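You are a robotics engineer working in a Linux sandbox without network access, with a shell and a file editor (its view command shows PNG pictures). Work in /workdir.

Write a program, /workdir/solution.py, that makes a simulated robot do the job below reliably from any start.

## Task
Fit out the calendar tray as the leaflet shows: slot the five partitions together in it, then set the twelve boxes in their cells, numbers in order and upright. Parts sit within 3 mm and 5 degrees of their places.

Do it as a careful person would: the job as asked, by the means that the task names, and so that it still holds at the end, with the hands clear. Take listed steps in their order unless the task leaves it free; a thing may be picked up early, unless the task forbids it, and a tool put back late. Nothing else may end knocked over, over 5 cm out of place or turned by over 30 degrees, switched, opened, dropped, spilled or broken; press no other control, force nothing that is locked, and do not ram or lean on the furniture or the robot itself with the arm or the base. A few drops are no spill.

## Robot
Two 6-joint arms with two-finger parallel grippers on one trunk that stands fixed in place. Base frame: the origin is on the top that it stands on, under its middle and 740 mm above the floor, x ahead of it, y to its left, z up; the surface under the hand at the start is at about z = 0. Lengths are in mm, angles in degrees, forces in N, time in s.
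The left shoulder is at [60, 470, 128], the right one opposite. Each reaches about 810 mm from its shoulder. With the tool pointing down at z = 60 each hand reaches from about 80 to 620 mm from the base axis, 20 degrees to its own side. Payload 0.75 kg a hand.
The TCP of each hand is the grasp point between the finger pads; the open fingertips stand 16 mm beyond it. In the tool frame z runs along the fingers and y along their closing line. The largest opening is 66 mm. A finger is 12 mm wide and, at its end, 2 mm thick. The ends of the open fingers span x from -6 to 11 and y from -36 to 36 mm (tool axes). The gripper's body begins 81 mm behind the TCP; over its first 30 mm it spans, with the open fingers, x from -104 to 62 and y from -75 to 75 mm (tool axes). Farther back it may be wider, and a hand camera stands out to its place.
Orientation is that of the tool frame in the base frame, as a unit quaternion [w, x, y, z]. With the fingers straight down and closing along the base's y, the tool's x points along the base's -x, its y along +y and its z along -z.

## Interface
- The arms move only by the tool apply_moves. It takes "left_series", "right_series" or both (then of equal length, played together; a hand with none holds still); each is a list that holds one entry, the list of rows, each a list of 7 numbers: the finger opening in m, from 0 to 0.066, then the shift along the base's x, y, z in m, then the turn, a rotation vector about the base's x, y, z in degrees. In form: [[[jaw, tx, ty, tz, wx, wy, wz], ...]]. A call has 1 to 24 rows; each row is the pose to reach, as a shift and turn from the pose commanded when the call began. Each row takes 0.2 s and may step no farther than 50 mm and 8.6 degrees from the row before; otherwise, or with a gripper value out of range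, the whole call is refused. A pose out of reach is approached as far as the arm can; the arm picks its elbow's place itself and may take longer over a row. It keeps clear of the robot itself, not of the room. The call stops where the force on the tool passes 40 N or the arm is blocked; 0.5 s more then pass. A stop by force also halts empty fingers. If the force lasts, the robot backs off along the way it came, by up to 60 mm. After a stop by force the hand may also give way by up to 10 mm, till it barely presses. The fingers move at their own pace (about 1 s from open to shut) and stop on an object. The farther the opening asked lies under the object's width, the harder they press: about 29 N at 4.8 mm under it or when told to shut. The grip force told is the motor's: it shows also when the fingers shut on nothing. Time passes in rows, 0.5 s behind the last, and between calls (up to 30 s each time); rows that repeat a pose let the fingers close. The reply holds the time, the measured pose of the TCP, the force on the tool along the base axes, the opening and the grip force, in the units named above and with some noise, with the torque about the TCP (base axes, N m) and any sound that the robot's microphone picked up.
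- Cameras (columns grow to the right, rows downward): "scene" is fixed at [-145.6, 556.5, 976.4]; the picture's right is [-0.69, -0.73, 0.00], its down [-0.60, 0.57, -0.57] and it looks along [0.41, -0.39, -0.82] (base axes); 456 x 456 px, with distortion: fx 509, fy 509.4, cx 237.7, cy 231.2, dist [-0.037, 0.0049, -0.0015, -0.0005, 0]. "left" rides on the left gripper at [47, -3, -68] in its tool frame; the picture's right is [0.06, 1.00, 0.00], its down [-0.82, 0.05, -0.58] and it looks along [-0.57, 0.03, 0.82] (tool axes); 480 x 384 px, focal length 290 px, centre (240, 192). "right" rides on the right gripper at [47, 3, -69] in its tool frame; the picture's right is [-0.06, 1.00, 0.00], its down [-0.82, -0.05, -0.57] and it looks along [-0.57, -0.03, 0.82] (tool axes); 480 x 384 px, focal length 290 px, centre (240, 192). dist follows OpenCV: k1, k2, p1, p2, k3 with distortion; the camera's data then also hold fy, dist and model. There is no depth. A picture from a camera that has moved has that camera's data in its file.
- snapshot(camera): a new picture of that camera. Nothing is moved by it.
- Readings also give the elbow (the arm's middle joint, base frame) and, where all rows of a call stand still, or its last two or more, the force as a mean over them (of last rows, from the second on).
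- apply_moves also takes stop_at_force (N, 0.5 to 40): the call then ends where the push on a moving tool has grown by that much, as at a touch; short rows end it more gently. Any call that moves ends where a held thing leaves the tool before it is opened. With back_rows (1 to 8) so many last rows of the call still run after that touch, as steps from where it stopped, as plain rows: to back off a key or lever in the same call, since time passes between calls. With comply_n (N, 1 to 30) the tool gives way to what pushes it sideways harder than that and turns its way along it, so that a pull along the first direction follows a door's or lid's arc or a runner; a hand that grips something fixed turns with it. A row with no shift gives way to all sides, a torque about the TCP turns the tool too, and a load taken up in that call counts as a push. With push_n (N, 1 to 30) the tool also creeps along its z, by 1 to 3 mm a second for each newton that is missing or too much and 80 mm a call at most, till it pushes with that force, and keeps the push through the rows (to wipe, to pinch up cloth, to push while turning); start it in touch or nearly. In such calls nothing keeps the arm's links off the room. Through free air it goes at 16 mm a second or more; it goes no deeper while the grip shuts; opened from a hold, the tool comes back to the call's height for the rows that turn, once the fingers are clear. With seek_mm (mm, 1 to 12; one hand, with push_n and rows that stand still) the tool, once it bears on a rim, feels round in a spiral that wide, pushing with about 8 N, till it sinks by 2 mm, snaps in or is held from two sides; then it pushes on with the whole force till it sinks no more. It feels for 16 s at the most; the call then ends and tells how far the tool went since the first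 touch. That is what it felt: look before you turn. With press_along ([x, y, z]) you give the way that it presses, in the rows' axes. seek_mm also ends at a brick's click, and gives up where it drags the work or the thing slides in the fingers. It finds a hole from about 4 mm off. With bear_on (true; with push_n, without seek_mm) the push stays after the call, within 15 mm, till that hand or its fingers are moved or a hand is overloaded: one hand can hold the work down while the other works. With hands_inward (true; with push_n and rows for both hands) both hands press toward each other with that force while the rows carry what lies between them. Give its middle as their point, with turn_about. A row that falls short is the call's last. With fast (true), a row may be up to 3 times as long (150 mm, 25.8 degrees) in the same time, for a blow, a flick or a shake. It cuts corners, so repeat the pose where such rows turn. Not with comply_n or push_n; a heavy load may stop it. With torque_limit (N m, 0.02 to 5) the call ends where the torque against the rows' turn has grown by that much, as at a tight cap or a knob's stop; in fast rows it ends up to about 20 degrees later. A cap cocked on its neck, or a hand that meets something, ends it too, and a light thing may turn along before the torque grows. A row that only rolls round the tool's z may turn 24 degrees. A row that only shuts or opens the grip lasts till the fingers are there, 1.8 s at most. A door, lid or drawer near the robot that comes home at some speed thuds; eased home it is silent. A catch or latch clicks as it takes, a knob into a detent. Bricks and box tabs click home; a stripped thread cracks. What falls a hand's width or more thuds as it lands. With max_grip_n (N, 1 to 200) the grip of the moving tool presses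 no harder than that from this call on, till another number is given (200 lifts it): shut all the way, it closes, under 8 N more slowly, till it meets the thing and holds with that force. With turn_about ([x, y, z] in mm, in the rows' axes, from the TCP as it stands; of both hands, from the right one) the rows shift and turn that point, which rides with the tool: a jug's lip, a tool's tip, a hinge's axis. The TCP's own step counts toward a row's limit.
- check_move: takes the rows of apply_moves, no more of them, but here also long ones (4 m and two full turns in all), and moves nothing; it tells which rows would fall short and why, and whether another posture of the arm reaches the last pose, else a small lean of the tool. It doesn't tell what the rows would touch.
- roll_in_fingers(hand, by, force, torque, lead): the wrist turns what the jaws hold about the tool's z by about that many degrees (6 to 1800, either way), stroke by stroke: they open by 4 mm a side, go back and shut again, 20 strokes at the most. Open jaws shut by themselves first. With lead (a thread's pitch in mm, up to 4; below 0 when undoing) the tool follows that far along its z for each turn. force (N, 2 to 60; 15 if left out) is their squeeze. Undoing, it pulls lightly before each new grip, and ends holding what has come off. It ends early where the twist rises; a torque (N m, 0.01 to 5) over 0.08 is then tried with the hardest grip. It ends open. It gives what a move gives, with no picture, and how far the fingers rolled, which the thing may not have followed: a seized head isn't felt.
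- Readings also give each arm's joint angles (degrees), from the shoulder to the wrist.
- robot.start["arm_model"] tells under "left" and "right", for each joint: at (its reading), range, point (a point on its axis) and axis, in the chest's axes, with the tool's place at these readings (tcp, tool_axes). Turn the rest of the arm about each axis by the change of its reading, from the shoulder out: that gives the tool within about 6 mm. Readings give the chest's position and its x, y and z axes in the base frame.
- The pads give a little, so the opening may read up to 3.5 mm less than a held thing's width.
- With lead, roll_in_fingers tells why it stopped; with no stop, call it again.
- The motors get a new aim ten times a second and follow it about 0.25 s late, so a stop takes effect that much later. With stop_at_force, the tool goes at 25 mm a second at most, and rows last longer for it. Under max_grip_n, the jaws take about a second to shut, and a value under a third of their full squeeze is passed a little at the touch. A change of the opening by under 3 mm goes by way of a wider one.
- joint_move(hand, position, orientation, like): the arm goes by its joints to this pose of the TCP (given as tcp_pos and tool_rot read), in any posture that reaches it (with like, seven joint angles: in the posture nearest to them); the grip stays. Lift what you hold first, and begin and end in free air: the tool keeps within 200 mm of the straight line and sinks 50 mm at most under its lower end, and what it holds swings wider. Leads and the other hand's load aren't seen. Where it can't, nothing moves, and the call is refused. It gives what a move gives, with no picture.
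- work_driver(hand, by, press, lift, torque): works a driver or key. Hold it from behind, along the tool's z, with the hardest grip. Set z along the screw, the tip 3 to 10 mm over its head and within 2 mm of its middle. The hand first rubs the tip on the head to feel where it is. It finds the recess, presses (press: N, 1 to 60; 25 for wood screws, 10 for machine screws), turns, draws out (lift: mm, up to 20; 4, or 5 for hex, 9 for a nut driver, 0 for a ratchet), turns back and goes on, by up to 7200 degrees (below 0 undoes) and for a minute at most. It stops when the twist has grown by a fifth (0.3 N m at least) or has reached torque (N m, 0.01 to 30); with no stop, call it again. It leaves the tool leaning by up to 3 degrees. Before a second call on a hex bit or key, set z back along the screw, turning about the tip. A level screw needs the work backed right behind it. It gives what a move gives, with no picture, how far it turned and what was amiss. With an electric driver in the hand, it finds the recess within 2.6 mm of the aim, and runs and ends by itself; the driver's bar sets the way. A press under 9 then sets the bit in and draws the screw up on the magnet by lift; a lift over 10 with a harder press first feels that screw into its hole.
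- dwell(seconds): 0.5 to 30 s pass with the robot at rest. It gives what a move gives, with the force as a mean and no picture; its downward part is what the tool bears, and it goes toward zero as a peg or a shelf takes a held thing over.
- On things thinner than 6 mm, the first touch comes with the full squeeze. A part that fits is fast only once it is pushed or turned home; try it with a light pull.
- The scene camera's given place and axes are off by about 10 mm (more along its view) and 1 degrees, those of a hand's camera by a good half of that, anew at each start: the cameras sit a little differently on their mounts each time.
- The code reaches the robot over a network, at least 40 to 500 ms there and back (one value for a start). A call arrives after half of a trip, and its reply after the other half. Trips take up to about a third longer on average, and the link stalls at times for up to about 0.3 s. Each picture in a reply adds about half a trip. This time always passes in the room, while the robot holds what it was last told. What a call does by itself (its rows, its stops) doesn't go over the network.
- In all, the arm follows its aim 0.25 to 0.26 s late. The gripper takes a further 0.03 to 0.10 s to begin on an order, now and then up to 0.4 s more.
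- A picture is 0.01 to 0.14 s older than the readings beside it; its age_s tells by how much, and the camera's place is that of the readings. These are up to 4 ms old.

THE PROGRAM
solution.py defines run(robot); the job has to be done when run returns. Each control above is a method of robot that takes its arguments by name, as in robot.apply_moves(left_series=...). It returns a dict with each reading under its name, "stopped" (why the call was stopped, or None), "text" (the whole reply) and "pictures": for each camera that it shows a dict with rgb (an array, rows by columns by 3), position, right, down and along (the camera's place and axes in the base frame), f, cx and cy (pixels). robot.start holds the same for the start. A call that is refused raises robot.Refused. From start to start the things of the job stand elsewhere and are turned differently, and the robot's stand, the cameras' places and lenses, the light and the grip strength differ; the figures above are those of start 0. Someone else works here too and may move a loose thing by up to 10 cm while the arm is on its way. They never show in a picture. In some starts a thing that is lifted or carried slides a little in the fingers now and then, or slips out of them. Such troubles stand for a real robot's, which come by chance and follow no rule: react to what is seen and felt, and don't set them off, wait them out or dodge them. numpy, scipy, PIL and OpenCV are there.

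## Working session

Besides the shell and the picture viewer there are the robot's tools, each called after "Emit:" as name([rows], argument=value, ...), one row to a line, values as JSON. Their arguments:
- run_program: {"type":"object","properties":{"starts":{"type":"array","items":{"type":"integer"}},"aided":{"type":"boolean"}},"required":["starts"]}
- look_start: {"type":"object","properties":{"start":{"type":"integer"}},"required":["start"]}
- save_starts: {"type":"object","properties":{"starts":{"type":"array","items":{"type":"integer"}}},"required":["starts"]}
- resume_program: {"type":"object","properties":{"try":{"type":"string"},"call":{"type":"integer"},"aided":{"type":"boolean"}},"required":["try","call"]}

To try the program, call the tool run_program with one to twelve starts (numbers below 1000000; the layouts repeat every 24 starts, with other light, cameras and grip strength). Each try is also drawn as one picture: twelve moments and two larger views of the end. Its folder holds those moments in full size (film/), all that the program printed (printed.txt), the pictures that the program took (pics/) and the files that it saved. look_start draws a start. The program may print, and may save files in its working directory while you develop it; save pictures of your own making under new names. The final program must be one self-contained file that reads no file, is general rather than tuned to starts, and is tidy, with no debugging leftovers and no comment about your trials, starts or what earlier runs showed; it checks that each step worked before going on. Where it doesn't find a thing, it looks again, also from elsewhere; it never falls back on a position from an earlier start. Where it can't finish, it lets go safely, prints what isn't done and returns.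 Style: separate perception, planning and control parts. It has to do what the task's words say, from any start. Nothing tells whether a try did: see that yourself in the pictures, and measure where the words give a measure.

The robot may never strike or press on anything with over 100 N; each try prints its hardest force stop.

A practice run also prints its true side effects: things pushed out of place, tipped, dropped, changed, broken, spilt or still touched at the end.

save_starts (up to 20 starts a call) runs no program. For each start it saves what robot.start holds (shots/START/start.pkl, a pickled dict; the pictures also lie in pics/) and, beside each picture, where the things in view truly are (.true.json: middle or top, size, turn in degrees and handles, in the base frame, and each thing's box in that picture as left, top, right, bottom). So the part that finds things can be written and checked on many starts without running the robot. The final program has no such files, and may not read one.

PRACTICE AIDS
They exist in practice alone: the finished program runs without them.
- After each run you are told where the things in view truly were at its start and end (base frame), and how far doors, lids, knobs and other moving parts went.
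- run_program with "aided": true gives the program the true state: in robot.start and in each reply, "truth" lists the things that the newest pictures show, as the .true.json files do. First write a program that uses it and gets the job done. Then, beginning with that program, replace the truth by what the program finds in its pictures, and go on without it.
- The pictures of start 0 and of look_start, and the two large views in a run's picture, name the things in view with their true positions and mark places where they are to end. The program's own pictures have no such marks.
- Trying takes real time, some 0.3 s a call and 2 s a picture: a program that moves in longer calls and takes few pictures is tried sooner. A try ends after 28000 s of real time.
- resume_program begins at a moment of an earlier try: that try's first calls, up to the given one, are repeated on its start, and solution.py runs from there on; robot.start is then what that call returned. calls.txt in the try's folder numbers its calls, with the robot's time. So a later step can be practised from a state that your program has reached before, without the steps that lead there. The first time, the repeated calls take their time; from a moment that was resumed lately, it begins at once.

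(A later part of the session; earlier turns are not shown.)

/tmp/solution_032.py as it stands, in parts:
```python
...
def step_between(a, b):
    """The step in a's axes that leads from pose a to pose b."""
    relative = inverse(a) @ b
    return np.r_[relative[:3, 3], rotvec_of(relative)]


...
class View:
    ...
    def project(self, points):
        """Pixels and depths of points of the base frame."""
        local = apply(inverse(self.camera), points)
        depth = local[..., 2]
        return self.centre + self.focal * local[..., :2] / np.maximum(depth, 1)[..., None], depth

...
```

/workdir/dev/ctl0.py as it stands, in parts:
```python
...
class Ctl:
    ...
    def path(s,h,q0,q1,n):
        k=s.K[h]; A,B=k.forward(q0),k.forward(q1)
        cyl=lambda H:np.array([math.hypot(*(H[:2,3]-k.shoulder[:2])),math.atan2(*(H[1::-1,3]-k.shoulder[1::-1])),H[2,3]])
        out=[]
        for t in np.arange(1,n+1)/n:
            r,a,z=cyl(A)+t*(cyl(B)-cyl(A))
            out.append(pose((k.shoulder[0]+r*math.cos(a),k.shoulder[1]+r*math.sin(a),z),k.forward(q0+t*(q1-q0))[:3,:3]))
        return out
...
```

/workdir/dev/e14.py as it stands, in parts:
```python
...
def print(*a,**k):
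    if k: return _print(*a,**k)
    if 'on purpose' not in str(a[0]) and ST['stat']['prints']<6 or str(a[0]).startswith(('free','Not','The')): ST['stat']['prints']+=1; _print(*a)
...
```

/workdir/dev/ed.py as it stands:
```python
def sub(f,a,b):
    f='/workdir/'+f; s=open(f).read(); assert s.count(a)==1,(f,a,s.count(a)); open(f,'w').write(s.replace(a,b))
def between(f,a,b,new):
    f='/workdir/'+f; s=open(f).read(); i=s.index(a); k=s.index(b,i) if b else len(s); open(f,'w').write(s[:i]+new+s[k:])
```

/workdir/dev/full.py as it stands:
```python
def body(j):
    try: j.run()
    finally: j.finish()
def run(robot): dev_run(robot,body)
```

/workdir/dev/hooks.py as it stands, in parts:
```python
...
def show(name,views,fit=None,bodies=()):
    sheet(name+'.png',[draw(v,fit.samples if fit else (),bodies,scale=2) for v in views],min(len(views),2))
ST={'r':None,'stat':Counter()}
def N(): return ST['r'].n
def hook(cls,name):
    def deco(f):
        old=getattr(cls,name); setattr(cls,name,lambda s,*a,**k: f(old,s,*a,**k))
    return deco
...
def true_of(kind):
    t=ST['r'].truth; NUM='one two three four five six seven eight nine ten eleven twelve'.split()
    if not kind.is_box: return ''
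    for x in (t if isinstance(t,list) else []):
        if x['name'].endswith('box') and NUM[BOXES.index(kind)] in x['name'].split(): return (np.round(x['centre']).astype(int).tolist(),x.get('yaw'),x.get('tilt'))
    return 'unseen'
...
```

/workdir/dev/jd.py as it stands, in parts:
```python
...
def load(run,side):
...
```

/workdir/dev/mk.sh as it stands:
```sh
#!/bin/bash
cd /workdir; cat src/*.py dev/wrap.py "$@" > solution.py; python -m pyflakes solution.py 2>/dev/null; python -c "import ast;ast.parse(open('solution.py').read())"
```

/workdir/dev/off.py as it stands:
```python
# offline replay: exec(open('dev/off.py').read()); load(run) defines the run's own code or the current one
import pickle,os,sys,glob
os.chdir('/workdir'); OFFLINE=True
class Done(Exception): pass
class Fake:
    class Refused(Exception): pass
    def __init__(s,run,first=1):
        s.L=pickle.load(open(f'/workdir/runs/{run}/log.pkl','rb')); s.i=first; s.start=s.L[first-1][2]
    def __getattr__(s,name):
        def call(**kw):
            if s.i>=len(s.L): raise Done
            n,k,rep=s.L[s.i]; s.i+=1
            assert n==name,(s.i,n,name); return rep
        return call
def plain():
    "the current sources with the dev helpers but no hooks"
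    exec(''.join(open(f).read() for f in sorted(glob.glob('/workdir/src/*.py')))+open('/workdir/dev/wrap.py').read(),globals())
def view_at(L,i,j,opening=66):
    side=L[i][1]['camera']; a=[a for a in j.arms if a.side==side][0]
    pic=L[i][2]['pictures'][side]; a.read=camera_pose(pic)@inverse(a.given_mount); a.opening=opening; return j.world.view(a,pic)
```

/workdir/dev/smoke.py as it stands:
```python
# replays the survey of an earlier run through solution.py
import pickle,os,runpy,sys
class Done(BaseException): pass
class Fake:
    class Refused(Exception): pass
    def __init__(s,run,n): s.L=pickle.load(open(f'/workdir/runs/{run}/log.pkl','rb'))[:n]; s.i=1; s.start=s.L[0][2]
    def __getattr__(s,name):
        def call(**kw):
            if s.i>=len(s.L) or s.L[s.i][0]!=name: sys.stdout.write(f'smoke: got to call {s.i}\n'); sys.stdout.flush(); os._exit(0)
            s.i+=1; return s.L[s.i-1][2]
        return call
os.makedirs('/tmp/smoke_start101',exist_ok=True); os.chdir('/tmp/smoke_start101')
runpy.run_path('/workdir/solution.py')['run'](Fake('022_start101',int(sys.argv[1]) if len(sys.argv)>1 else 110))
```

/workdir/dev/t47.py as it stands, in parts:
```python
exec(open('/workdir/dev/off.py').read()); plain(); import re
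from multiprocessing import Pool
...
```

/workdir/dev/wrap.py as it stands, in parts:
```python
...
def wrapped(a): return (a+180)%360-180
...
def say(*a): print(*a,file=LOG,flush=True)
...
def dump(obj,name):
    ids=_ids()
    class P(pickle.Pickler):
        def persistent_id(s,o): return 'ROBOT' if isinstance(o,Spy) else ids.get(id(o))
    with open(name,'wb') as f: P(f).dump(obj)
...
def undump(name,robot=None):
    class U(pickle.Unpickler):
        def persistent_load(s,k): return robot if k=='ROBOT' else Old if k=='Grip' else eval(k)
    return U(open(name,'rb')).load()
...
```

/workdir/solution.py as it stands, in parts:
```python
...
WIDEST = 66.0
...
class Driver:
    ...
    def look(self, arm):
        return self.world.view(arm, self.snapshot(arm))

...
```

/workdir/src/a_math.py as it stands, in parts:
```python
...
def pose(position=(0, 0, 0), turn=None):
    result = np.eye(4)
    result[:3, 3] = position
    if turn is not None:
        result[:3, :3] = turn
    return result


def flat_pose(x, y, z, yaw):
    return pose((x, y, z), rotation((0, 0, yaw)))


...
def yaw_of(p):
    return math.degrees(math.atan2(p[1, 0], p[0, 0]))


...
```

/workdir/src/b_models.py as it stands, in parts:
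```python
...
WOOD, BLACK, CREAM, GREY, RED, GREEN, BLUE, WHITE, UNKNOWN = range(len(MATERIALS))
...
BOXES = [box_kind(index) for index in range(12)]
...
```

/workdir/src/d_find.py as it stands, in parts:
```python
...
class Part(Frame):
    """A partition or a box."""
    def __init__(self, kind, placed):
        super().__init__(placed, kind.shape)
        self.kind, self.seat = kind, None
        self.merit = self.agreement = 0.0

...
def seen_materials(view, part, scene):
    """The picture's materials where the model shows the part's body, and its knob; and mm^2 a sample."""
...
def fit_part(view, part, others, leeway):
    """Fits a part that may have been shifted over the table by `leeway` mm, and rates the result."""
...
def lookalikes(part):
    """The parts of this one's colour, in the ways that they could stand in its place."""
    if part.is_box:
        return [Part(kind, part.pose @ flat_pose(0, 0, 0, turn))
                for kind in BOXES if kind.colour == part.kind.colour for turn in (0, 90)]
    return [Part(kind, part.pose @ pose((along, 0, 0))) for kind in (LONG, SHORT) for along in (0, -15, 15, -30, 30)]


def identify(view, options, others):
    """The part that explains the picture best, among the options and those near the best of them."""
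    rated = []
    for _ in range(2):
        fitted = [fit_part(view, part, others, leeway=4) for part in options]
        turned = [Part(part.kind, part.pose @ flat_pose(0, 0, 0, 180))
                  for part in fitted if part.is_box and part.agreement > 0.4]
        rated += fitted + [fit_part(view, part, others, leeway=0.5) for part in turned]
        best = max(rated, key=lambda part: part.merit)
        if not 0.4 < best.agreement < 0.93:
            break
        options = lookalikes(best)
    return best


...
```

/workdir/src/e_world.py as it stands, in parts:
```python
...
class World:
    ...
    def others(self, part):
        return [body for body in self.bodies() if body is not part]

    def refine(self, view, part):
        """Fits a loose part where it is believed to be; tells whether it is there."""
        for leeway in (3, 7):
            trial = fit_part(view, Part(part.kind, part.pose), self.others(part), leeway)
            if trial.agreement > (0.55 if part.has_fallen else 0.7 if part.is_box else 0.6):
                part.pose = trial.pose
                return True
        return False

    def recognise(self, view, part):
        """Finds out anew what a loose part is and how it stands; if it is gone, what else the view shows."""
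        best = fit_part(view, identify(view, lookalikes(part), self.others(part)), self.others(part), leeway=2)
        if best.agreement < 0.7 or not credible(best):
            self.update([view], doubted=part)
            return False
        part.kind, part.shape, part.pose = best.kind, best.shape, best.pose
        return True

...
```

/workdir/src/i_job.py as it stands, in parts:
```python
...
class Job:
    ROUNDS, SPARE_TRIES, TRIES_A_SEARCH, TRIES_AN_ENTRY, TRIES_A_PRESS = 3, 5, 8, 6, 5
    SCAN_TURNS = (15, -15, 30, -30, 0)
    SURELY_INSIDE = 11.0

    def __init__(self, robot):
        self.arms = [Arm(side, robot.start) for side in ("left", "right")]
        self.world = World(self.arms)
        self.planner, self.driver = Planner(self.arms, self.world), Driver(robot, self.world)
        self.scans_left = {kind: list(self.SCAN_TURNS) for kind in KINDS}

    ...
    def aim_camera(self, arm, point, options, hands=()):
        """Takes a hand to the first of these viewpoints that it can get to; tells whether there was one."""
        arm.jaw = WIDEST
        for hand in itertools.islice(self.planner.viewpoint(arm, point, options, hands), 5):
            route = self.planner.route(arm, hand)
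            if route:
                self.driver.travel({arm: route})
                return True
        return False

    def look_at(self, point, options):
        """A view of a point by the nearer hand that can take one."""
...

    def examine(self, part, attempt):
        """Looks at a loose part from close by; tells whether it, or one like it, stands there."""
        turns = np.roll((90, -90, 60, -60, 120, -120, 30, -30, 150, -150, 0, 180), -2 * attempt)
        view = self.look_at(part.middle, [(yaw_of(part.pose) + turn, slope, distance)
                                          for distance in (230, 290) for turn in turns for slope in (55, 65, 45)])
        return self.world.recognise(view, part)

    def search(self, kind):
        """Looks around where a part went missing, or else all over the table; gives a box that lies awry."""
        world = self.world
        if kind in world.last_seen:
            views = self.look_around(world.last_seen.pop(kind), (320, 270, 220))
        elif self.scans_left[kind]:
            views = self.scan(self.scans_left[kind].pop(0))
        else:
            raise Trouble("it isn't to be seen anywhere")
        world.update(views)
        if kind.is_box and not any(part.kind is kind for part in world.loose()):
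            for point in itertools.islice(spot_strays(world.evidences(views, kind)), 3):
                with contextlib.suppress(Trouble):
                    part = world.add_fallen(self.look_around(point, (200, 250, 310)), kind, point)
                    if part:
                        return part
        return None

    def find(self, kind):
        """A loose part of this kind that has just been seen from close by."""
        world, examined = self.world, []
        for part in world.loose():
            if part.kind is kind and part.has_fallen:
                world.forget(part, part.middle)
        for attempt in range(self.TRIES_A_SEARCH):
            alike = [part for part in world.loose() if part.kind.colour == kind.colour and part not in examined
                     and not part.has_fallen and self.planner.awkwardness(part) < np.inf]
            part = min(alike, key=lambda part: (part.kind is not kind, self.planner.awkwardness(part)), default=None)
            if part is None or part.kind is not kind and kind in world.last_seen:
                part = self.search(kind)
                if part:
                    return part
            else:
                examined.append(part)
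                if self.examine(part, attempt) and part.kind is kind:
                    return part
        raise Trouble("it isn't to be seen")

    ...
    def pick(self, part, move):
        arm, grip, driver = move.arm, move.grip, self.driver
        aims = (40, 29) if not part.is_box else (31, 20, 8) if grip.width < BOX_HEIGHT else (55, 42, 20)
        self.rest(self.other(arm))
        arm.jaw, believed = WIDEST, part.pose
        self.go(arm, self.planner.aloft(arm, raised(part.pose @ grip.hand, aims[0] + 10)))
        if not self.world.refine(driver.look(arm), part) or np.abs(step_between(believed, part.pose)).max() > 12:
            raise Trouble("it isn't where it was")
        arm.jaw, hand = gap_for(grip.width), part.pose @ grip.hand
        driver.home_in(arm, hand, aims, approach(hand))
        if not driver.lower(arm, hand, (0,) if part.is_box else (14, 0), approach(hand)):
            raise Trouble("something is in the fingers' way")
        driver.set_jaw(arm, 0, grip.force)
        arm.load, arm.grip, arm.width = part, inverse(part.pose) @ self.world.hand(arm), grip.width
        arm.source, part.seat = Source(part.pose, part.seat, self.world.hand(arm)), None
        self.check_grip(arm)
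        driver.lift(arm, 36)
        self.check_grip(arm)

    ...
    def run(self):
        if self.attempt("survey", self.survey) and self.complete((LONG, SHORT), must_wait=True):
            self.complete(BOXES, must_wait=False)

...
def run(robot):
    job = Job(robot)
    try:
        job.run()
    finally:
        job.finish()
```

Emit:
run_program(starts=[300,302,304,307,308,309,202,207], aided=true)

```text
start 300: the program ran to its end; ended at 477 s after 238 calls; force stops 0; side effects: none; picture: runs/034_start300/film.png
truly, at the start (base frame, mm): long partition middle [479.0, 295.0, 21.0], turned -91.0 degrees; long partition middle [515.0, 294.0, 21.0], turned -91.0 degrees; short partition middle [398.0, -335.0, 21.0], turned -66.0 degrees; short partition middle [431.0, -320.0, 21.0], turned -66.0 degrees; short partition middle [464.0, -306.0, 21.0], turned -66.0 degrees; number one box middle [460.0, -485.0, 26.0], turned 45.0 degrees; number two box middle [343.0, 416.0, 26.0], turned 89.0 degrees; number three box middle [201.0, -334.0, 26.0], turned 26.0 degrees; number four box middle [315.0, -511.0, 26.0], turned -37.0 degrees; number five box middle [475.0, -30.0, 26.0], turned 6.0 degrees; number six box middle [83.0, -165.0, 26.0], turned -76.0 degrees; number seven box middle [110.0, 136.0, 26.0], turned -46.0 degrees; number eight box middle [191.0, 204.0, 26.0], turned -113.0 degrees; number nine box middle [127.0, -30.0, 26.0], turned 41.0 degrees; number ten box middle [336.0, 186.0, 26.0], turned -59.0 degrees; number eleven box middle [308.0, -301.0, 26.0], turned 10.0 degrees
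truly, at the end (base frame, mm): long partition middle [479.0, 295.0, 21.0], turned -91.0 degrees; long partition middle [515.0, 294.0, 21.0], turned -91.0 degrees; short partition middle [398.0, -335.0, 21.0], turned -66.0 degrees; short partition middle [431.0, -320.0, 21.0], turned -66.0 degrees; short partition middle [464.0, -306.0, 21.0], turned -66.0 degrees; number one box middle [460.0, -485.0, 26.0], turned 45.0 degrees; number two box middle [343.0, 416.0, 26.0], turned 89.0 degrees; number three box middle [201.0, -334.0, 26.0], turned 26.0 degrees; number four box middle [315.0, -511.0, 26.0], turned -37.0 degrees; number five box middle [475.0, -30.0, 26.0], turned 6.0 degrees; number six box middle [83.0, -165.0, 26.0], turned -76.0 degrees; number seven box middle [110.0, 136.0, 26.0], turned -46.0 degrees; number eight box middle [191.0, 204.0, 26.0], turned -113.0 degrees; number nine box middle [127.0, -30.0, 26.0], turned 41.0 degrees; number ten box middle [336.0, 186.0, 26.0], turned -59.0 degrees; number eleven box middle [308.0, -301.0, 26.0], turned 10.0 degrees
free 17 calls 238 cpu 15 {}

start 302: the program ran to its end; ended at 471 s after 224 calls; force stops 0; side effects: none; picture: runs/034_start302/film.png
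truly, at the start (base frame, mm): long partition middle [405.0, 285.0, 21.0], turned -89.0 degrees; long partition middle [441.0, 286.0, 21.0], turned -89.0 degrees; short partition middle [424.0, -279.0, 21.0], turned -86.0 degrees; short partition middle [460.0, -276.0, 21.0], turned -86.0 degrees; short partition middle [496.0, -274.0, 21.0], turned -86.0 degrees; number one box middle [275.0, -496.0, 26.0], turned 71.0 degrees; number two box middle [172.0, 30.0, 26.0], turned 64.0 degrees; number three box middle [257.0, -240.0, 26.0], turned -109.0 degrees; number four box middle [506.0, -475.0, 26.0], turned 90.0 degrees; number five box middle [46.0, 153.0, 26.0], turned 127.0 degrees; number six box middle [178.0, -267.0, 26.0], turned -79.0 degrees; number seven box middle [266.0, 206.0, 26.0], turned -109.0 degrees; number eight box middle [468.0, 6.0, 26.0], turned -116.0 degrees; number nine box middle [265.0, -354.0, 26.0], turned 80.0 degrees; number ten box middle [73.0, 284.0, 26.0], turned -159.0 degrees; number eleven box middle [352.0, -369.0, 26.0], turned 5.0 degrees
truly, at the end (base frame, mm): long partition middle [405.0, 285.0, 21.0], turned -89.0 degrees; long partition middle [441.0, 286.0, 21.0], turned -89.0 degrees; short partition middle [424.0, -279.0, 21.0], turned -86.0 degrees; short partition middle [460.0, -276.0, 21.0], turned -86.0 degrees; short partition middle [496.0, -274.0, 21.0], turned -86.0 degrees; number one box middle [275.0, -496.0, 26.0], turned 71.0 degrees; number two box middle [172.0, 30.0, 26.0], turned 64.0 degrees; number three box middle [257.0, -240.0, 26.0], turned -109.0 degrees; number four box middle [506.0, -475.0, 26.0], turned 90.0 degrees; number five box middle [46.0, 153.0, 26.0], turned 127.0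 degrees; number six box middle [178.0, -267.0, 26.0], turned -79.0 degrees; number seven box middle [266.0, 206.0, 26.0], turned -109.0 degrees; number eight box middle [468.0, 6.0, 26.0], turned -116.0 degrees; number nine box middle [265.0, -354.0, 26.0], turned 80.0 degrees; number ten box middle [73.0, 284.0, 26.0], turned -159.0 degrees; number eleven box middle [352.0, -369.0, 26.0], turned 5.0 degrees
free 17 calls 224 cpu 16 {}

start 304: the program ran to its end; ended at 458 s after 233 calls; force stops 0; side effects: none; picture: runs/034_start304/film.png
truly, at the start (base frame, mm): long partition middle [439.0, 309.0, 21.0], turned -90.0 degrees; long partition middle [475.0, 309.0, 21.0], turned -90.0 degrees; short partition middle [415.0, -276.0, 21.0], turned -85.0 degrees; short partition middle [451.0, -273.0, 21.0], turned -85.0 degrees; short partition middle [487.0, -270.0, 21.0], turned -85.0 degrees; number one box middle [61.0, -126.0, 26.0], turned -30.0 degrees; number two box middle [226.0, 450.0, 26.0], turned -18.0 degrees; number three box middle [415.0, -441.0, 26.0], turned 69.0 degrees; number four box middle [156.0, 49.0, 26.0], turned -164.0 degrees; number five box middle [340.0, 251.0, 26.0], turned -60.0 degrees; number six box middle [259.0, -437.0, 26.0], turned -169.0 degrees; number seven box middle [344.0, 364.0, 26.0], turned -89.0 degrees; number eight box middle [169.0, 243.0, 26.0], turned 100.0 degrees; number nine box middle [156.0, -90.0, 26.0], turned -145.0 degrees; number ten box middle [82.0, 258.0, 26.0], turned 29.0 degrees; number eleven box middle [307.0, -304.0, 26.0], turned -178.0 degrees
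truly, at the end (base frame, mm): long partition middle [439.0, 309.0, 21.0], turned -90.0 degrees; long partition middle [475.0, 309.0, 21.0], turned -90.0 degrees; short partition middle [415.0, -276.0, 21.0], turned -85.0 degrees; short partition middle [451.0, -273.0, 21.0], turned -85.0 degrees; short partition middle [487.0, -270.0, 21.0], turned -85.0 degrees; number one box middle [61.0, -126.0, 26.0], turned -30.0 degrees; number two box middle [226.0, 450.0, 26.0], turned -18.0 degrees; number three box middle [415.0, -441.0, 26.0], turned 69.0 degrees; number four box middle [156.0, 49.0, 26.0], turned -164.0 degrees; number five box middle [340.0, 251.0, 26.0], turned -60.0 degrees; number six box middle [259.0, -437.0, 26.0], turned -169.0 degrees; number seven box middle [344.0, 364.0, 26.0], turned -89.0 degrees; number eight box middle [169.0, 243.0, 26.0], turned 100.0 degrees; number nine box middle [156.0, -90.0, 26.0], turned -145.0 degrees; number ten box middle [82.0, 258.0, 26.0], turned 29.0 degrees; number eleven box middle [307.0, -304.0, 26.0], turned -178.0 degrees
free 17 calls 233 cpu 14 {}

start 307: the program ran to its end; ended at 533 s after 229 calls; force stops 0; side effects: none; picture: runs/034_start307/film.png
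truly, at the start (base frame, mm): long partition middle [381.0, 235.0, 21.0], turned -89.0 degrees; long partition middle [417.0, 236.0, 21.0], turned -89.0 degrees; short partition middle [388.0, -326.0, 21.0], turned -92.0 degrees; short partition middle [424.0, -327.0, 21.0], turned -92.0 degrees; short partition middle [460.0, -328.0, 21.0], turned -92.0 degrees; number one box middle [312.0, -225.0, 26.0], turned -165.0 degrees; number two box middle [60.0, 246.0, 26.0], turned 150.0 degrees; number three box middle [260.0, -324.0, 26.0], turned 74.0 degrees; number four box middle [148.0, -332.0, 26.0], turned 16.0 degrees; number five box middle [88.0, -24.0, 26.0], turned -119.0 degrees; number six box middle [213.0, -410.0, 26.0], turned -96.0 degrees; number seven box middle [128.0, 136.0, 26.0], turned 21.0 degrees; number eight box middle [215.0, 337.0, 26.0], turned 110.0 degrees; number nine box middle [130.0, -213.0, 26.0], turned 3.0 degrees; number ten box middle [189.0, 244.0, 26.0], turned -133.0 degrees; number eleven box middle [348.0, -516.0, 26.0], turned 16.0 degrees
truly, at the end (base frame, mm): long partition middle [381.0, 235.0, 21.0], turned -89.0 degrees; long partition middle [417.0, 236.0, 21.0], turned -89.0 degrees; short partition middle [388.0, -326.0, 21.0], turned -92.0 degrees; short partition middle [424.0, -327.0, 21.0], turned -92.0 degrees; short partition middle [460.0, -328.0, 21.0], turned -92.0 degrees; number one box middle [312.0, -225.0, 26.0], turned -165.0 degrees; number two box middle [60.0, 246.0, 26.0], turned 150.0 degrees; number three box middle [260.0, -324.0, 26.0], turned 74.0 degrees; number four box middle [148.0, -332.0, 26.0], turned 16.0 degrees; number five box middle [88.0, -24.0, 26.0], turned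 -119.0 degrees; number six box middle [213.0, -410.0, 26.0], turned -96.0 degrees; number seven box middle [128.0, 136.0, 26.0], turned 21.0 degrees; number eight box middle [215.0, 337.0, 26.0], turned 110.0 degrees; number nine box middle [130.0, -213.0, 26.0], turned 3.0 degrees; number ten box middle [189.0, 244.0, 26.0], turned -133.0 degrees; number eleven box middle [348.0, -516.0, 26.0], turned 16.0 degrees
free 17 calls 229 cpu 17 {}

start 308: the program ran to its end; ended at 437 s after 217 calls; force stops 0; side effects: none; picture: runs/034_start308/film.png
truly, at the start (base frame, mm): long partition middle [386.0, 307.0, 21.0], turned -94.0 degrees; long partition middle [422.0, 305.0, 21.0], turned -94.0 degrees; short partition middle [379.0, -250.0, 21.0], turned -90.0 degrees; short partition middle [415.0, -250.0, 21.0], turned -90.0 degrees; short partition middle [451.0, -250.0, 21.0], turned -90.0 degrees; number one box middle [161.0, -322.0, 26.0], turned -45.0 degrees; number two box middle [475.0, 472.0, 26.0], turned -135.0 degrees; number three box middle [426.0, -119.0, 26.0], turned -69.0 degrees; number four box middle [116.0, -72.0, 26.0], turned -69.0 degrees; number five box middle [112.0, 48.0, 26.0], turned 155.0 degrees; number six box middle [68.0, -168.0, 26.0], turned -33.0 degrees; number seven box middle [405.0, 112.0, 26.0], turned 102.0 degrees; number eight box middle [55.0, 131.0, 26.0], turned 131.0 degrees; number nine box middle [252.0, -177.0, 26.0], turned -159.0 degrees; number ten box middle [216.0, 259.0, 26.0], turned -93.0 degrees; number eleven box middle [353.0, -391.0, 26.0], turned 161.0 degrees
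truly, at the end (base frame, mm): long partition middle [386.0, 307.0, 21.0], turned -94.0 degrees; long partition middle [422.0, 305.0, 21.0], turned -94.0 degrees; short partition middle [379.0, -250.0, 21.0], turned -90.0 degrees; short partition middle [415.0, -250.0, 21.0], turned -90.0 degrees; short partition middle [451.0, -250.0, 21.0], turned -90.0 degrees; number two box middle [475.0, 472.0, 26.0], turned -135.0 degrees; number three box middle [426.0, -119.0, 26.0], turned -69.0 degrees; number four box middle [116.0, -72.0, 26.0], turned -69.0 degrees; number five box middle [112.0, 48.0, 26.0], turned 155.0 degrees; number six box middle [68.0, -168.0, 26.0], turned -33.0 degrees; number seven box middle [405.0, 112.0, 26.0], turned 102.0 degrees; number eight box middle [55.0, 131.0, 26.0], turned 131.0 degrees; number nine box middle [252.0, -177.0, 26.0], turned -159.0 degrees; number ten box middle [216.0, 259.0, 26.0], turned -93.0 degrees; number eleven box middle [353.0, -391.0, 26.0], turned 161.0 degrees; number twelve box middle [253.0, 451.0, 26.0], turned -76.0 degrees
free 17 calls 217 cpu 15 {}

start 309: the program ran to its end; ended at 527 s after 220 calls; force stops 0; side effects: none; picture: runs/034_start309/film.png
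truly, at the start (base frame, mm): long partition middle [458.0, 409.0, 21.0], turned -98.0 degrees; long partition middle [494.0, 403.0, 21.0], turned -98.0 degrees; short partition middle [411.0, -202.0, 21.0], turned -95.0 degrees; short partition middle [447.0, -205.0, 21.0], turned -95.0 degrees; short partition middle [483.0, -208.0, 21.0], turned -95.0 degrees; number one box middle [178.0, 9.0, 26.0], turned -156.0 degrees; number two box middle [110.0, 189.0, 26.0], turned 110.0 degrees; number three box middle [166.0, -185.0, 26.0], turned 180.0 degrees; number four box middle [474.0, -24.0, 26.0], turned 120.0 degrees; number five box middle [282.0, 388.0, 26.0], turned 153.0 degrees; number six box middle [145.0, -273.0, 26.0], turned 110.0 degrees; number seven box middle [351.0, 599.0, 26.0], turned -174.0 degrees; number eight box middle [479.0, 138.0, 26.0], turned 84.0 degrees; number nine box middle [405.0, -450.0, 26.0], turned -170.0 degrees; number ten box middle [255.0, 293.0, 26.0], turned -145.0 degrees; number eleven box middle [292.0, -177.0, 26.0], turned 147.0 degrees
truly, at the end (base frame, mm): long partition middle [458.0, 409.0, 21.0], turned -98.0 degrees; long partition middle [494.0, 403.0, 21.0], turned -98.0 degrees; short partition middle [411.0, -202.0, 21.0], turned -95.0 degrees; short partition middle [447.0, -205.0, 21.0], turned -95.0 degrees; short partition middle [483.0, -208.0, 21.0], turned -95.0 degrees; number one box middle [178.0, 9.0, 26.0], turned -156.0 degrees; number two box middle [110.0, 189.0, 26.0], turned 110.0 degrees; number three box middle [166.0, -185.0, 26.0], turned 180.0 degrees; number four box middle [474.0, -24.0, 26.0], turned 120.0 degrees; number five box middle [282.0, 388.0, 26.0], turned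 153.0 degrees; number six box middle [145.0, -273.0, 26.0], turned 110.0 degrees; number seven box middle [351.0, 599.0, 26.0], turned -174.0 degrees; number eight box middle [479.0, 138.0, 26.0], turned 84.0 degrees; number nine box middle [405.0, -450.0, 26.0], turned -170.0 degrees; number ten box middle [255.0, 293.0, 26.0], turned -145.0 degrees; number eleven box middle [292.0, -177.0, 26.0], turned 147.0 degrees
free 17 calls 220 cpu 14 {}

start 202: the program ran to its end; ended at 616 s after 241 calls; force stops 0; side effects: none; picture: runs/034_start202/film.png
truly, at the start (base frame, mm): long partition middle [458.0, 244.0, 21.0], turned -102.0 degrees; long partition middle [493.0, 237.0, 21.0], turned -102.0 degrees; short partition middle [427.0, -367.0, 21.0], turned -89.0 degrees; short partition middle [463.0, -366.0, 21.0], turned -89.0 degrees; short partition middle [499.0, -366.0, 21.0], turned -89.0 degrees; number one box middle [136.0, -211.0, 26.0], turned 28.0 degrees; number three box middle [176.0, -375.0, 26.0], turned 162.0 degrees; number four box middle [202.0, -511.0, 26.0], turned -118.0 degrees; number five box middle [341.0, 152.0, 26.0], turned -155.0 degrees; number six box middle [287.0, -582.0, 26.0], turned -135.0 degrees; number seven box middle [351.0, 344.0, 26.0], turned -17.0 degrees; number eight box middle [163.0, -38.0, 26.0], turned -10.0 degrees; number nine box middle [445.0, -504.0, 26.0], turned 100.0 degrees; number ten box middle [259.0, 309.0, 26.0], turned 91.0 degrees; number eleven box middle [487.0, -586.0, 26.0], turned 68.0 degrees; number twelve box middle [207.0, 435.0, 26.0], turned 38.0 degrees
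truly, at the end (base frame, mm): long partition middle [458.0, 244.0, 21.0], turned -102.0 degrees; long partition middle [493.0, 237.0, 21.0], turned -102.0 degrees; short partition middle [427.0, -367.0, 21.0], turned -89.0 degrees; short partition middle [463.0, -366.0, 21.0], turned -89.0 degrees; short partition middle [499.0, -366.0, 21.0], turned -89.0 degrees; number one box middle [136.0, -211.0, 26.0], turned 28.0 degrees; number two box middle [231.0, 152.0, 26.0], turned 61.0 degrees; number three box middle [176.0, -375.0, 26.0], turned 162.0 degrees; number four box middle [202.0, -511.0, 26.0], turned -118.0 degrees; number five box middle [341.0, 152.0, 26.0], turned -155.0 degrees; number six box middle [287.0, -582.0, 26.0], turned -135.0 degrees; number seven box middle [351.0, 344.0, 26.0], turned -17.0 degrees; number eight box middle [163.0, -38.0, 26.0], turned -10.0 degrees; number nine box middle [445.0, -504.0, 26.0], turned 100.0 degrees; number ten box middle [259.0, 309.0, 26.0], turned 91.0 degrees; number eleven box middle [487.0, -586.0, 26.0], turned 68.0 degrees
free 17 calls 241 cpu 16 {}

start 207: the program ran to its end; ended at 471 s after 232 calls; force stops 0; side effects: none; picture: runs/034_start207/film.png
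truly, at the start (base frame, mm): long partition middle [413.0, 360.0, 21.0], turned -101.0 degrees; long partition middle [449.0, 354.0, 21.0], turned -101.0 degrees; short partition middle [407.0, -222.0, 21.0], turned -76.0 degrees; short partition middle [442.0, -213.0, 21.0], turned -76.0 degrees; short partition middle [477.0, -204.0, 21.0], turned -76.0 degrees; number one box middle [93.0, -222.0, 26.0], turned 122.0 degrees; number two box middle [482.0, 128.0, 26.0], turned -84.0 degrees; number three box middle [270.0, -374.0, 26.0], turned 39.0 degrees; number four box middle [473.0, 41.0, 26.0], turned -47.0 degrees; number five box middle [131.0, 295.0, 26.0], turned 69.0 degrees; number six box middle [307.0, -192.0, 26.0], turned 22.0 degrees; number seven box middle [282.0, 363.0, 26.0], turned 48.0 degrees; number eight box middle [161.0, 87.0, 26.0], turned 20.0 degrees; number nine box middle [142.0, -2.0, 26.0], turned -157.0 degrees; number ten box middle [290.0, 460.0, 26.0], turned 124.0 degrees; number eleven box middle [364.0, -361.0, 26.0], turned -179.0 degrees
truly, at the end (base frame, mm): long partition middle [413.0, 360.0, 21.0], turned -101.0 degrees; long partition middle [449.0, 354.0, 21.0], turned -101.0 degrees; short partition middle [407.0, -222.0, 21.0], turned -76.0 degrees; short partition middle [442.0, -213.0, 21.0], turned -76.0 degrees; short partition middle [477.0, -204.0, 21.0], turned -76.0 degrees; number one box middle [93.0, -222.0, 26.0], turned 122.0 degrees; number three box middle [270.0, -374.0, 26.0], turned 39.0 degrees; number four box middle [473.0, 41.0, 26.0], turned -47.0 degrees; number five box middle [131.0, 295.0, 26.0], turned 69.0 degrees; number six box middle [307.0, -192.0, 26.0], turned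 22.0 degrees; number seven box middle [282.0, 363.0, 26.0], turned 48.0 degrees; number eight box middle [161.0, 87.0, 26.0], turned 20.0 degrees; number nine box middle [142.0, -2.0, 26.0], turned -157.0 degrees; number ten box middle [290.0, 460.0, 26.0], turned 124.0 degrees; number eleven box middle [364.0, -361.0, 26.0], turned -179.0 degrees; number twelve box middle [278.0, 256.0, 26.0], turned -126.0 degrees
free 17 calls 232 cpu 17 {}
```

```bash
cd /workdir && cat > dev/t48.py <<'EOF'
exec(open('/workdir/dev/off.py').read()); plain()
from multiprocessing import Pool
cv2.setNumThreads(1)
NUM='one two three four five six seven eight nine ten eleven twelve'.split()
def one(f):
    W,out=undump(f); res=[]
    for tag,part,v,truth in out:
        v.smooth=cv2.GaussianBlur(v.rgb.astype(np.float32),(0,0),.6)
        t=min((x for x in truth if x['name'].endswith('box')),key=lambda x:np.linalg.norm(np.array(x['centre'][:2])-part.pose[:2,3]))
        kind=BOXES[NUM.index(t['name'].split()[1])]; others=W.others(part); rated=[]
        for p in lookalikes(part):
            p=fit_part(v,p,others,4); rated.append(p)
            if p.agreement>.4: rated.append(fit_part(v,Part(p.kind,p.pose@flat_pose(0,0,0,180)),others,.5))
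        row=[]
        for p in rated:
            body,knob,sample=seen_materials(v,p,[p,*others])
            row.append((p.kind is kind,abs(wrapped(yaw_of(p.pose)-t['yaw']))<20,p.merit,p.agreement,np.isin(knob,(WOOD,CREAM)).mean() if len(knob) else 0))
        res.append((f[9:17],tag,kind.name,part.kind is kind and abs(wrapped(yaw_of(part.pose)-t['yaw']))<20,row))
    return res
with Pool(2) as P: R=sum(P.map(one,sorted(glob.glob('runs/034*/looks.pkl'))),[])
pickle.dump(R,open('/tmp/looks_res.pkl','wb'))
print('survey wrong',{(r[0],r[2]) for r in R if not r[3]})
for tag in sorted({r[1] for r in R}):
    a=[]
    for r in R:
        if r[1]==tag:
            good=max([x[2] for x in r[4] if x[0] and x[1]]+[1]); a.append((max([x[2] for x in r[4] if not x[0]]+[0])/good,max([x[2] for x in r[4] if x[0] and not x[1]]+[0])/good))
    a=np.array(a); print(tag,len(a),'kind',np.median(a[:,0]).round(2),np.sort(a[:,0])[-6:],'turn',np.median(a[:,1]).round(2),np.sort(a[:,1])[-6:])
EOF
timeout 570 python dev/t48.py
```

```text
survey wrong {('start302', 'box 7'), ('start307', 'box 8'), ('start202', 'box 2'), ('start202', 'box 10'), ('start309', 'box 7'), ('start207', 'box 12'), ('start207', 'box 7'), ('start308', 'box 10'), ('start300', 'box 2'), ('start304', 'box 7')}
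ax55 96 kind 0.5 [2067.95 2096.94 2178.27 2196.26 2251.14 2263.13] turn 0.09 [ 0.59  0.65  0.69  0.87  1.01 64.67]
ob45 96 kind 0.36 [   2.19 1729.26 1970.93 2171.63 2181.06 2265.57] turn 0.25 [0.49 0.53 0.56 0.56 0.64 0.65]
ob55 96 kind 0.34 [  27.72 1548.21 1665.98 2204.59 2328.96 2385.34] turn 0.06 [0.26 0.26 0.3  0.37 0.51 9.7 ]
ob70 91 kind 0.34 [1037.13 1331.38 1387.08 1729.83 1739.67 1858.34] turn 0.07 [ 0.22  0.24  0.29  0.3   0.31 11.82]
sd55 94 kind 0.34 [1863.48 1874.43 1990.84 1998.09 2018.46 2049.15] turn 0.07 [ 0.19  0.2   0.22  0.22  0.25 16.39]
sd70 86 kind 0.22 [1348.88 1755.02 1812.21 1864.48 1868.38 1895.63] turn 0.07 [ 0.2   0.2   0.21  0.22  0.23 16.27]
```

```bash
cd /workdir && cat > dev/t49.py <<'EOF'
exec(open('/workdir/dev/off.py').read()); plain()
R=pickle.load(open('/tmp/looks_res.pkl','rb'))
NUM='one two three four five six seven eight nine ten eleven twelve'.split()
bad={(r[0],r[2]) for r in R if not r[3]}
for f in sorted(glob.glob('runs/034*/looks.pkl')):
    W,out=undump(f); seen=set()
    for tag,part,v,truth in out:
        t=min((x for x in truth if x['name'].endswith('box')),key=lambda x:np.linalg.norm(np.array(x['centre'][:2])-part.pose[:2,3]))
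        d=np.linalg.norm(np.array(t['centre'][:2])-part.pose[:2,3])
        if (f[9:17],'box %d'%(1+NUM.index(t['name'].split()[1]))) in bad and id(part) not in seen: seen.add(id(part)); print(f[9:17],part.kind.name,t['name'],round(d),round(wrapped(yaw_of(part.pose)-t['yaw'])))
for tag in sorted({r[1] for r in R}):
    a=[]
    for r in R:
        if r[1]==tag and (r[0],r[2]) not in bad:
            good=max([x[2] for x in r[4] if x[0] and x[1]]+[1]); a.append((max([x[2] for x in r[4] if not x[0]]+[0])/good,max([x[2] for x in r[4] if x[0] and not x[1]]+[0])/good,min([x[4] for x in r[4] if x[2]==good]+[1])))
    a=np.array(a); print(tag,len(a),'kind',np.median(a[:,0]).round(2),np.sort(a[:,0])[-6:],'turn',np.median(a[:,1]).round(2),np.sort(a[:,1])[-6:],'knob',np.sort(a[:,2])[:4])
EOF
python dev/t49.py
```

```text
start202 box 10 number ten box 3 0
start202 box 7 number two box 3 0
start202 box 12 number ten box 138 -53
start207 box 7 number seven box 6 0
start207 box 8 number seven box 104 -174
start300 box 12 number two box 91 -130
start300 box 2 number two box 2 0
start302 box 12 number seven box 104 -112
start302 box 7 number seven box 5 0
start304 box 12 number seven box 104 47
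start304 box 7 number seven box 1 -1
start307 box 8 number eight box 1 0
start307 box 12 number eight box 163 -71
start308 box 10 number ten box 4 0
start308 box 12 number ten box 194 17
start309 box 12 number seven box 111 122
start309 box 7 number seven box 3 0
ax55 80 kind 0.48 [0.71 0.71 0.72 0.74 0.74 0.74] turn 0.09 [0.49 0.59 0.65 0.69 0.87 1.01] knob [0.83 0.85 0.86 0.86]
ob45 80 kind 0.36 [0.54 0.58 0.63 0.63 0.63 0.64] turn 0.27 [0.47 0.49 0.53 0.56 0.56 0.64] knob [0.75 0.77 0.8  0.81]
ob55 80 kind 0.32 [0.5  0.51 0.52 0.54 0.55 0.57] turn 0.07 [0.23 0.24 0.26 0.26 0.37 0.51] knob [0.74 0.79 0.81 0.82]
ob70 74 kind 0.29 [0.61 0.62 0.64 0.65 0.69 1.02] turn 0.07 [0.18 0.22 0.24 0.29 0.3  0.31] knob [0.72 0.74 0.75 0.79]
sd55 77 kind 0.34 [0.5  0.5  0.51 0.52 0.53 0.53] turn 0.08 [0.18 0.19 0.2  0.22 0.22 0.25] knob [0.75 0.76 0.77 0.77]
sd70 69 kind 0.21 [0.27 0.27 0.29 0.29 0.29 0.31] turn 0.08 [0.18 0.2  0.2  0.21 0.22 0.23] knob [0.78 0.79 0.79 0.79]
```

```bash
cd /workdir && cp -r src /tmp/src_032 && python - <<'EOF'
exec(open('/workdir/dev/ed.py').read())
sub('src/d_find.py','''        self.kind, self.seat = kind, None
''','''        self.kind, self.seat, self.looks = kind, None, 0
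''')
sub('src/d_find.py','''def identify(view, options, others):''','''def turned_round(view, box, others):
    """The box with its knob on the other side, fitted and rated."""
    return fit_part(view, Part(box.kind, box.pose @ flat_pose(0, 0, 0, 180)), others, leeway=0.5)


def identify(view, options, others):''')
between('src/d_find.py','''        turned = [Part(part.kind''','''        best = max(rated''','''        rated += fitted + [turned_round(view, part, others) for part in fitted if part.is_box and part.agreement > 0.4]
''')
between('src/e_world.py','    def refine(','    def recognise(','''    def refine(self, view, part):
        """Fits a loose part where it is believed to be; tells whether it is there, and that way round."""
        others = self.others(part)
        for leeway in (3, 7):
            trial = fit_part(view, Part(part.kind, part.pose), others, leeway)
            if trial.agreement > (0.55 if part.has_fallen else 0.7 if part.is_box else 0.6):
                part.pose = trial.pose
                return not part.is_box or part.has_fallen or turned_round(view, trial, others).merit <= trial.merit
        return False

''')
between('src/i_job.py','    def examine(','    def search(','''    def close_view(self, part):
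        """A view of a loose part, from another side each time. A box shows its size best from over its ends."""
        turns = np.roll((90, -90, 60, -60, 120, -120, 30, -30, 150, -150, 0, 180), -2 * part.looks)
        bearing, slopes = (yaw_of(part.pose) - 90, (70, 60, 50)) if part.is_box else (yaw_of(part.pose), (55, 65, 45))
        part.looks += 1
        return self.look_at(part.middle, [(bearing + turn, slope, distance)
                                          for distance in (230, 290) for turn in turns for slope in slopes])

    def examine(self, part):
        """Looks at a loose part till two looks agree on what it is; tells whether it, or one like it, stands there."""
        for _ in range(self.LOOKS_A_PART):
            kind, believed = part.kind, part.pose
            if not self.world.recognise(self.close_view(part), part):
                return False
            if part.kind is kind and abs(step_between(believed, part.pose)[5]) < 45:
                break
        return True

''')
sub('src/i_job.py','for attempt in range(self.TRIES_A_SEARCH):','for _ in range(self.TRIES_A_SEARCH):')
sub('src/i_job.py','self.examine(part, attempt)','self.examine(part)')
sub('src/i_job.py','''    ROUNDS, SPARE_TRIES, TRIES_A_SEARCH, TRIES_AN_ENTRY, TRIES_A_PRESS = 3, 5, 8, 6, 5
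''','''    ROUNDS, SPARE_TRIES, LOOKS_A_PART = 3, 5, 4
    TRIES_A_SEARCH, TRIES_AN_ENTRY, TRIES_A_PRESS = 8, 6, 5
''')
EOF
awk 'length>120{print FILENAME": "FNR": "length}' src/*.py
cat > dev/t50.py <<'EOF'
import pickle,os,sys,glob,numpy as np,cv2
from multiprocessing import Pool
cv2.setNumThreads(1)
class Done(BaseException): pass
class Fake:
    class Refused(Exception): pass
    def __init__(s,run): s.L=pickle.load(open(f'/workdir/runs/{run}/log.pkl','rb')); s.i=1; s.start=s.L[0][2]
    def __getattr__(s,name):
        def call(**kw):
            if s.i>=len(s.L) or s.L[s.i][0]!=name: raise Done
            s.i+=1; return s.L[s.i-1][2]
        return call
def one(run):
    G={'__name__':'x'}; exec(open('/tmp/solution_032.py').read(),G); out=[]; old=G['World'].refine; r=Fake(run)
    def refine(s,v,p):
        ok=old(s,v,p)
        if ok and p.is_box and v.project(p.middle)[1]<200:
            o=s.others(p); P=G['Part']; t=G['fit_part'](v,P(p.kind,p.pose),o,1); f=G['fit_part'](v,P(p.kind,p.pose@G['flat_pose'](0,0,0,180)),o,.5)
            k=max(G['fit_part'](v,q,o,4).merit for q in G['lookalikes'](p) if q.kind is not p.kind)
            out.append((round(f.merit/t.merit,2),round(k/t.merit,2)))
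        return ok
    G['World'].refine=refine
    try: G['Job'](r).run()
    except Done: pass
    return run,r.i,[(float(a),float(b)) for a,b in out]
with Pool(2) as P:
    for x in P.imap(one,['033_start309','033_start306','033_start308']): print(*x)
EOF
timeout 570 python dev/t50.py
```

```text
box 11: something is in the fingers' way
box 11: it isn't in the fingers
box 11: something is in the way
033_start309 708 [(0.07, 0.08), (0.08, 0.23), (0.08, 0.12), (0.0, 0.21), (0.0, 0.21), (0.28, 0.21), (0.08, 0.2), (0.18, 0.2), (0.15, 0.15), (0.23, 0.09), (0.0, 0.14), (6.8, 0.31), (9.65, 0.26), (0.09, 0.19), (0.05, 0.23)]
033_start306 602 [(0.06, 0.22), (0.06, 0.24), (0.07, 0.08), (0.0, 0.27), (0.0, 0.21), (0.19, 0.21), (0.07, 0.23), (0.12, 0.24), (0.18, 0.1), (0.0, 0.25), (0.18, 0.31), (0.11, 0.24), (0.03, 0.26), (0.07, 0.26)]
033_start308 768 [(0.08, 0.1), (0.07, 0.28), (0.08, 0.09), (0.0, 0.2), (0.01, 0.28), (0.25, 0.2), (0.06, 0.28), (0.13, 0.28), (0.2, 0.1), (0.0, 0.11), (0.23, 0.27), (0.05, 0.19)]
```

```bash
cd /workdir && python - <<'EOF'
exec(open('/workdir/dev/ed.py').read())
between('src/e_world.py','    def refine(','    def recognise(','''    def refine(self, view, part):
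        """Fits a loose part where it is believed to be; tells whether it is there."""
        for leeway in (3, 7):
            trial = fit_part(view, Part(part.kind, part.pose), self.others(part), leeway)
            if trial.agreement > (0.55 if part.has_fallen else 0.7 if part.is_box else 0.6):
                part.pose = trial.pose
                return True
        return False

    def confirm(self, view, part):
        """Fits a part that is about to be gripped; tells whether it is what, and stands as, it was believed to."""
        believed = part.pose
        if not self.refine(view, part):
            return False
        seen = identify(view, lookalikes(part), self.others(part)) if part.is_box and not part.has_fallen else part
        return seen.kind is part.kind and np.abs(step_between(believed, seen.pose)).max() < 12

''')
sub('src/i_job.py','''        arm.jaw, believed = WIDEST, part.pose
''','''        arm.jaw = WIDEST
''')
sub('src/i_job.py','''        if not self.world.refine(driver.look(arm), part) or np.abs(step_between(believed, part.pose)).max() > 12:
''','''        if not self.world.confirm(driver.look(arm), part):
''')
s=open('dev/t50.py').read()
s=s.replace("G={'__name__':'x'}; exec(open('/tmp/solution_032.py').read(),G)","os.makedirs('/tmp/'+run,exist_ok=True); os.chdir('/tmp/'+run); G={'__name__':'x','print':lambda *a,**k:None}; exec(open(f'/workdir/runs/{run}/solution.py').read(),G); G['dump']=G['show']=lambda *a:None; G['Spy'].save=lambda s:None")
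s=s.replace("G['Job'](r).run()","G['run'](r)").replace("['033_start309','033_start306','033_start308']","sorted(os.path.basename(d) for d in glob.glob('/workdir/runs/022*'))")
s=s.replace("[(float(a),float(b)) for a,b in out]","len(out),np.sort([a for a,b in out])[-3:],np.sort([b for a,b in out])[-3:]").replace("print(*x)","print(*x,flush=True)")
open('dev/t51.py','w').write(s)
EOF
timeout 575 python dev/t51.py
```

```text
022_start100 683 13 [0.19 0.23 0.27] [0.33 0.34 0.39]
022_start101 671 13 [0.18 0.22 0.27] [0.27 0.27 0.35]
022_start102 668 13 [0.17 0.28 0.32] [0.28 0.28 0.41]
022_start103 687 15 [0.16 0.18 0.21] [0.31 0.32 0.32]
022_start104 2652 13 [0.16 0.17 0.18] [0.29 0.31 0.32]
022_start105 704 13 [0.17 0.31 0.33] [0.25 0.26 0.28]
```

```bash
cd /workdir && grep -h FALLEN runs/0{29,30,31,33}_start*/dev.txt | python -c "
import sys,re,numpy as np
rows=[]
for l in sys.stdin:
    m=re.search(r'FALLEN (box \d+) .*\] (\d) views -> (\w+) \[(.*?)\] tilt (\d+) agree ([\d.]+) merit (-?\d+) true (.*) cpu',l)
    t=re.search(r'\[(.*?)\]',m[8]); d=np.linalg.norm(np.array(m[4].split(),float)-np.array(t[1].split(','),float)) if t else 999
    rows.append((d<25,float(m[6]),int(m[7])//int(m[2]),m[2],m[1]))
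print('real',sorted(r[1:] for r in rows if r[0])[:10]); print('real by merit',sorted(r[2] for r in rows if r[0])[:10],sum(r[0] for r in rows)); print('false',sorted(r[1:] for r in rows if not r[0])[-10:])
"
```

```text
real [(0.61, 852, '4', 'box 8'), (0.63, 1082, '4', 'box 8'), (0.64, 1128, '4', 'box 5'), (0.68, 1212, '4', 'box 5'), (0.71, 1842, '4', 'box 2'), (0.77, 1685, '4', 'box 10'), (0.77, 1704, '4', 'box 10'), (0.78, 1728, '4', 'box 10'), (0.81, 1395, '4', 'box 5'), (0.81, 1806, '4', 'box 3')]
real by merit [852, 1082, 1128, 1209, 1212, 1220, 1395, 1510, 1559, 1685] 55
false [(0.4, 508, '3', 'box 7'), (0.44, 569, '4', 'box 7'), (0.45, 624, '2', 'box 7'), (0.47, 639, '4', 'box 7'), (0.48, 1036, '4', 'box 12'), (0.49, 731, '4', 'box 7'), (0.79, 1814, '4', 'box 12'), (0.88, 1827, '4', 'box 12'), (0.92, 1818, '4', 'box 12'), (0.95, 2022, '4', 'box 12')]
```

```bash
cd /workdir && awk 'length>120{print FILENAME": "FNR": "length}' src/*.py; cat >> dev/hooks.py <<'EOF'
@hook(World,'confirm')
def _(old,s,v,p):
    r=old(s,v,p)
    if not r: say(f'  [{N()}] CONFIRM FAILED',p.kind.name); show(f'{N()}confirm',[v],None,[p]); ST['stat']['unconfirmed']+=1
    return r
EOF
dev/mk.sh dev/hooks.py dev/full.py && python dev/smoke.py
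```

```text
smoke: got to call 110
```

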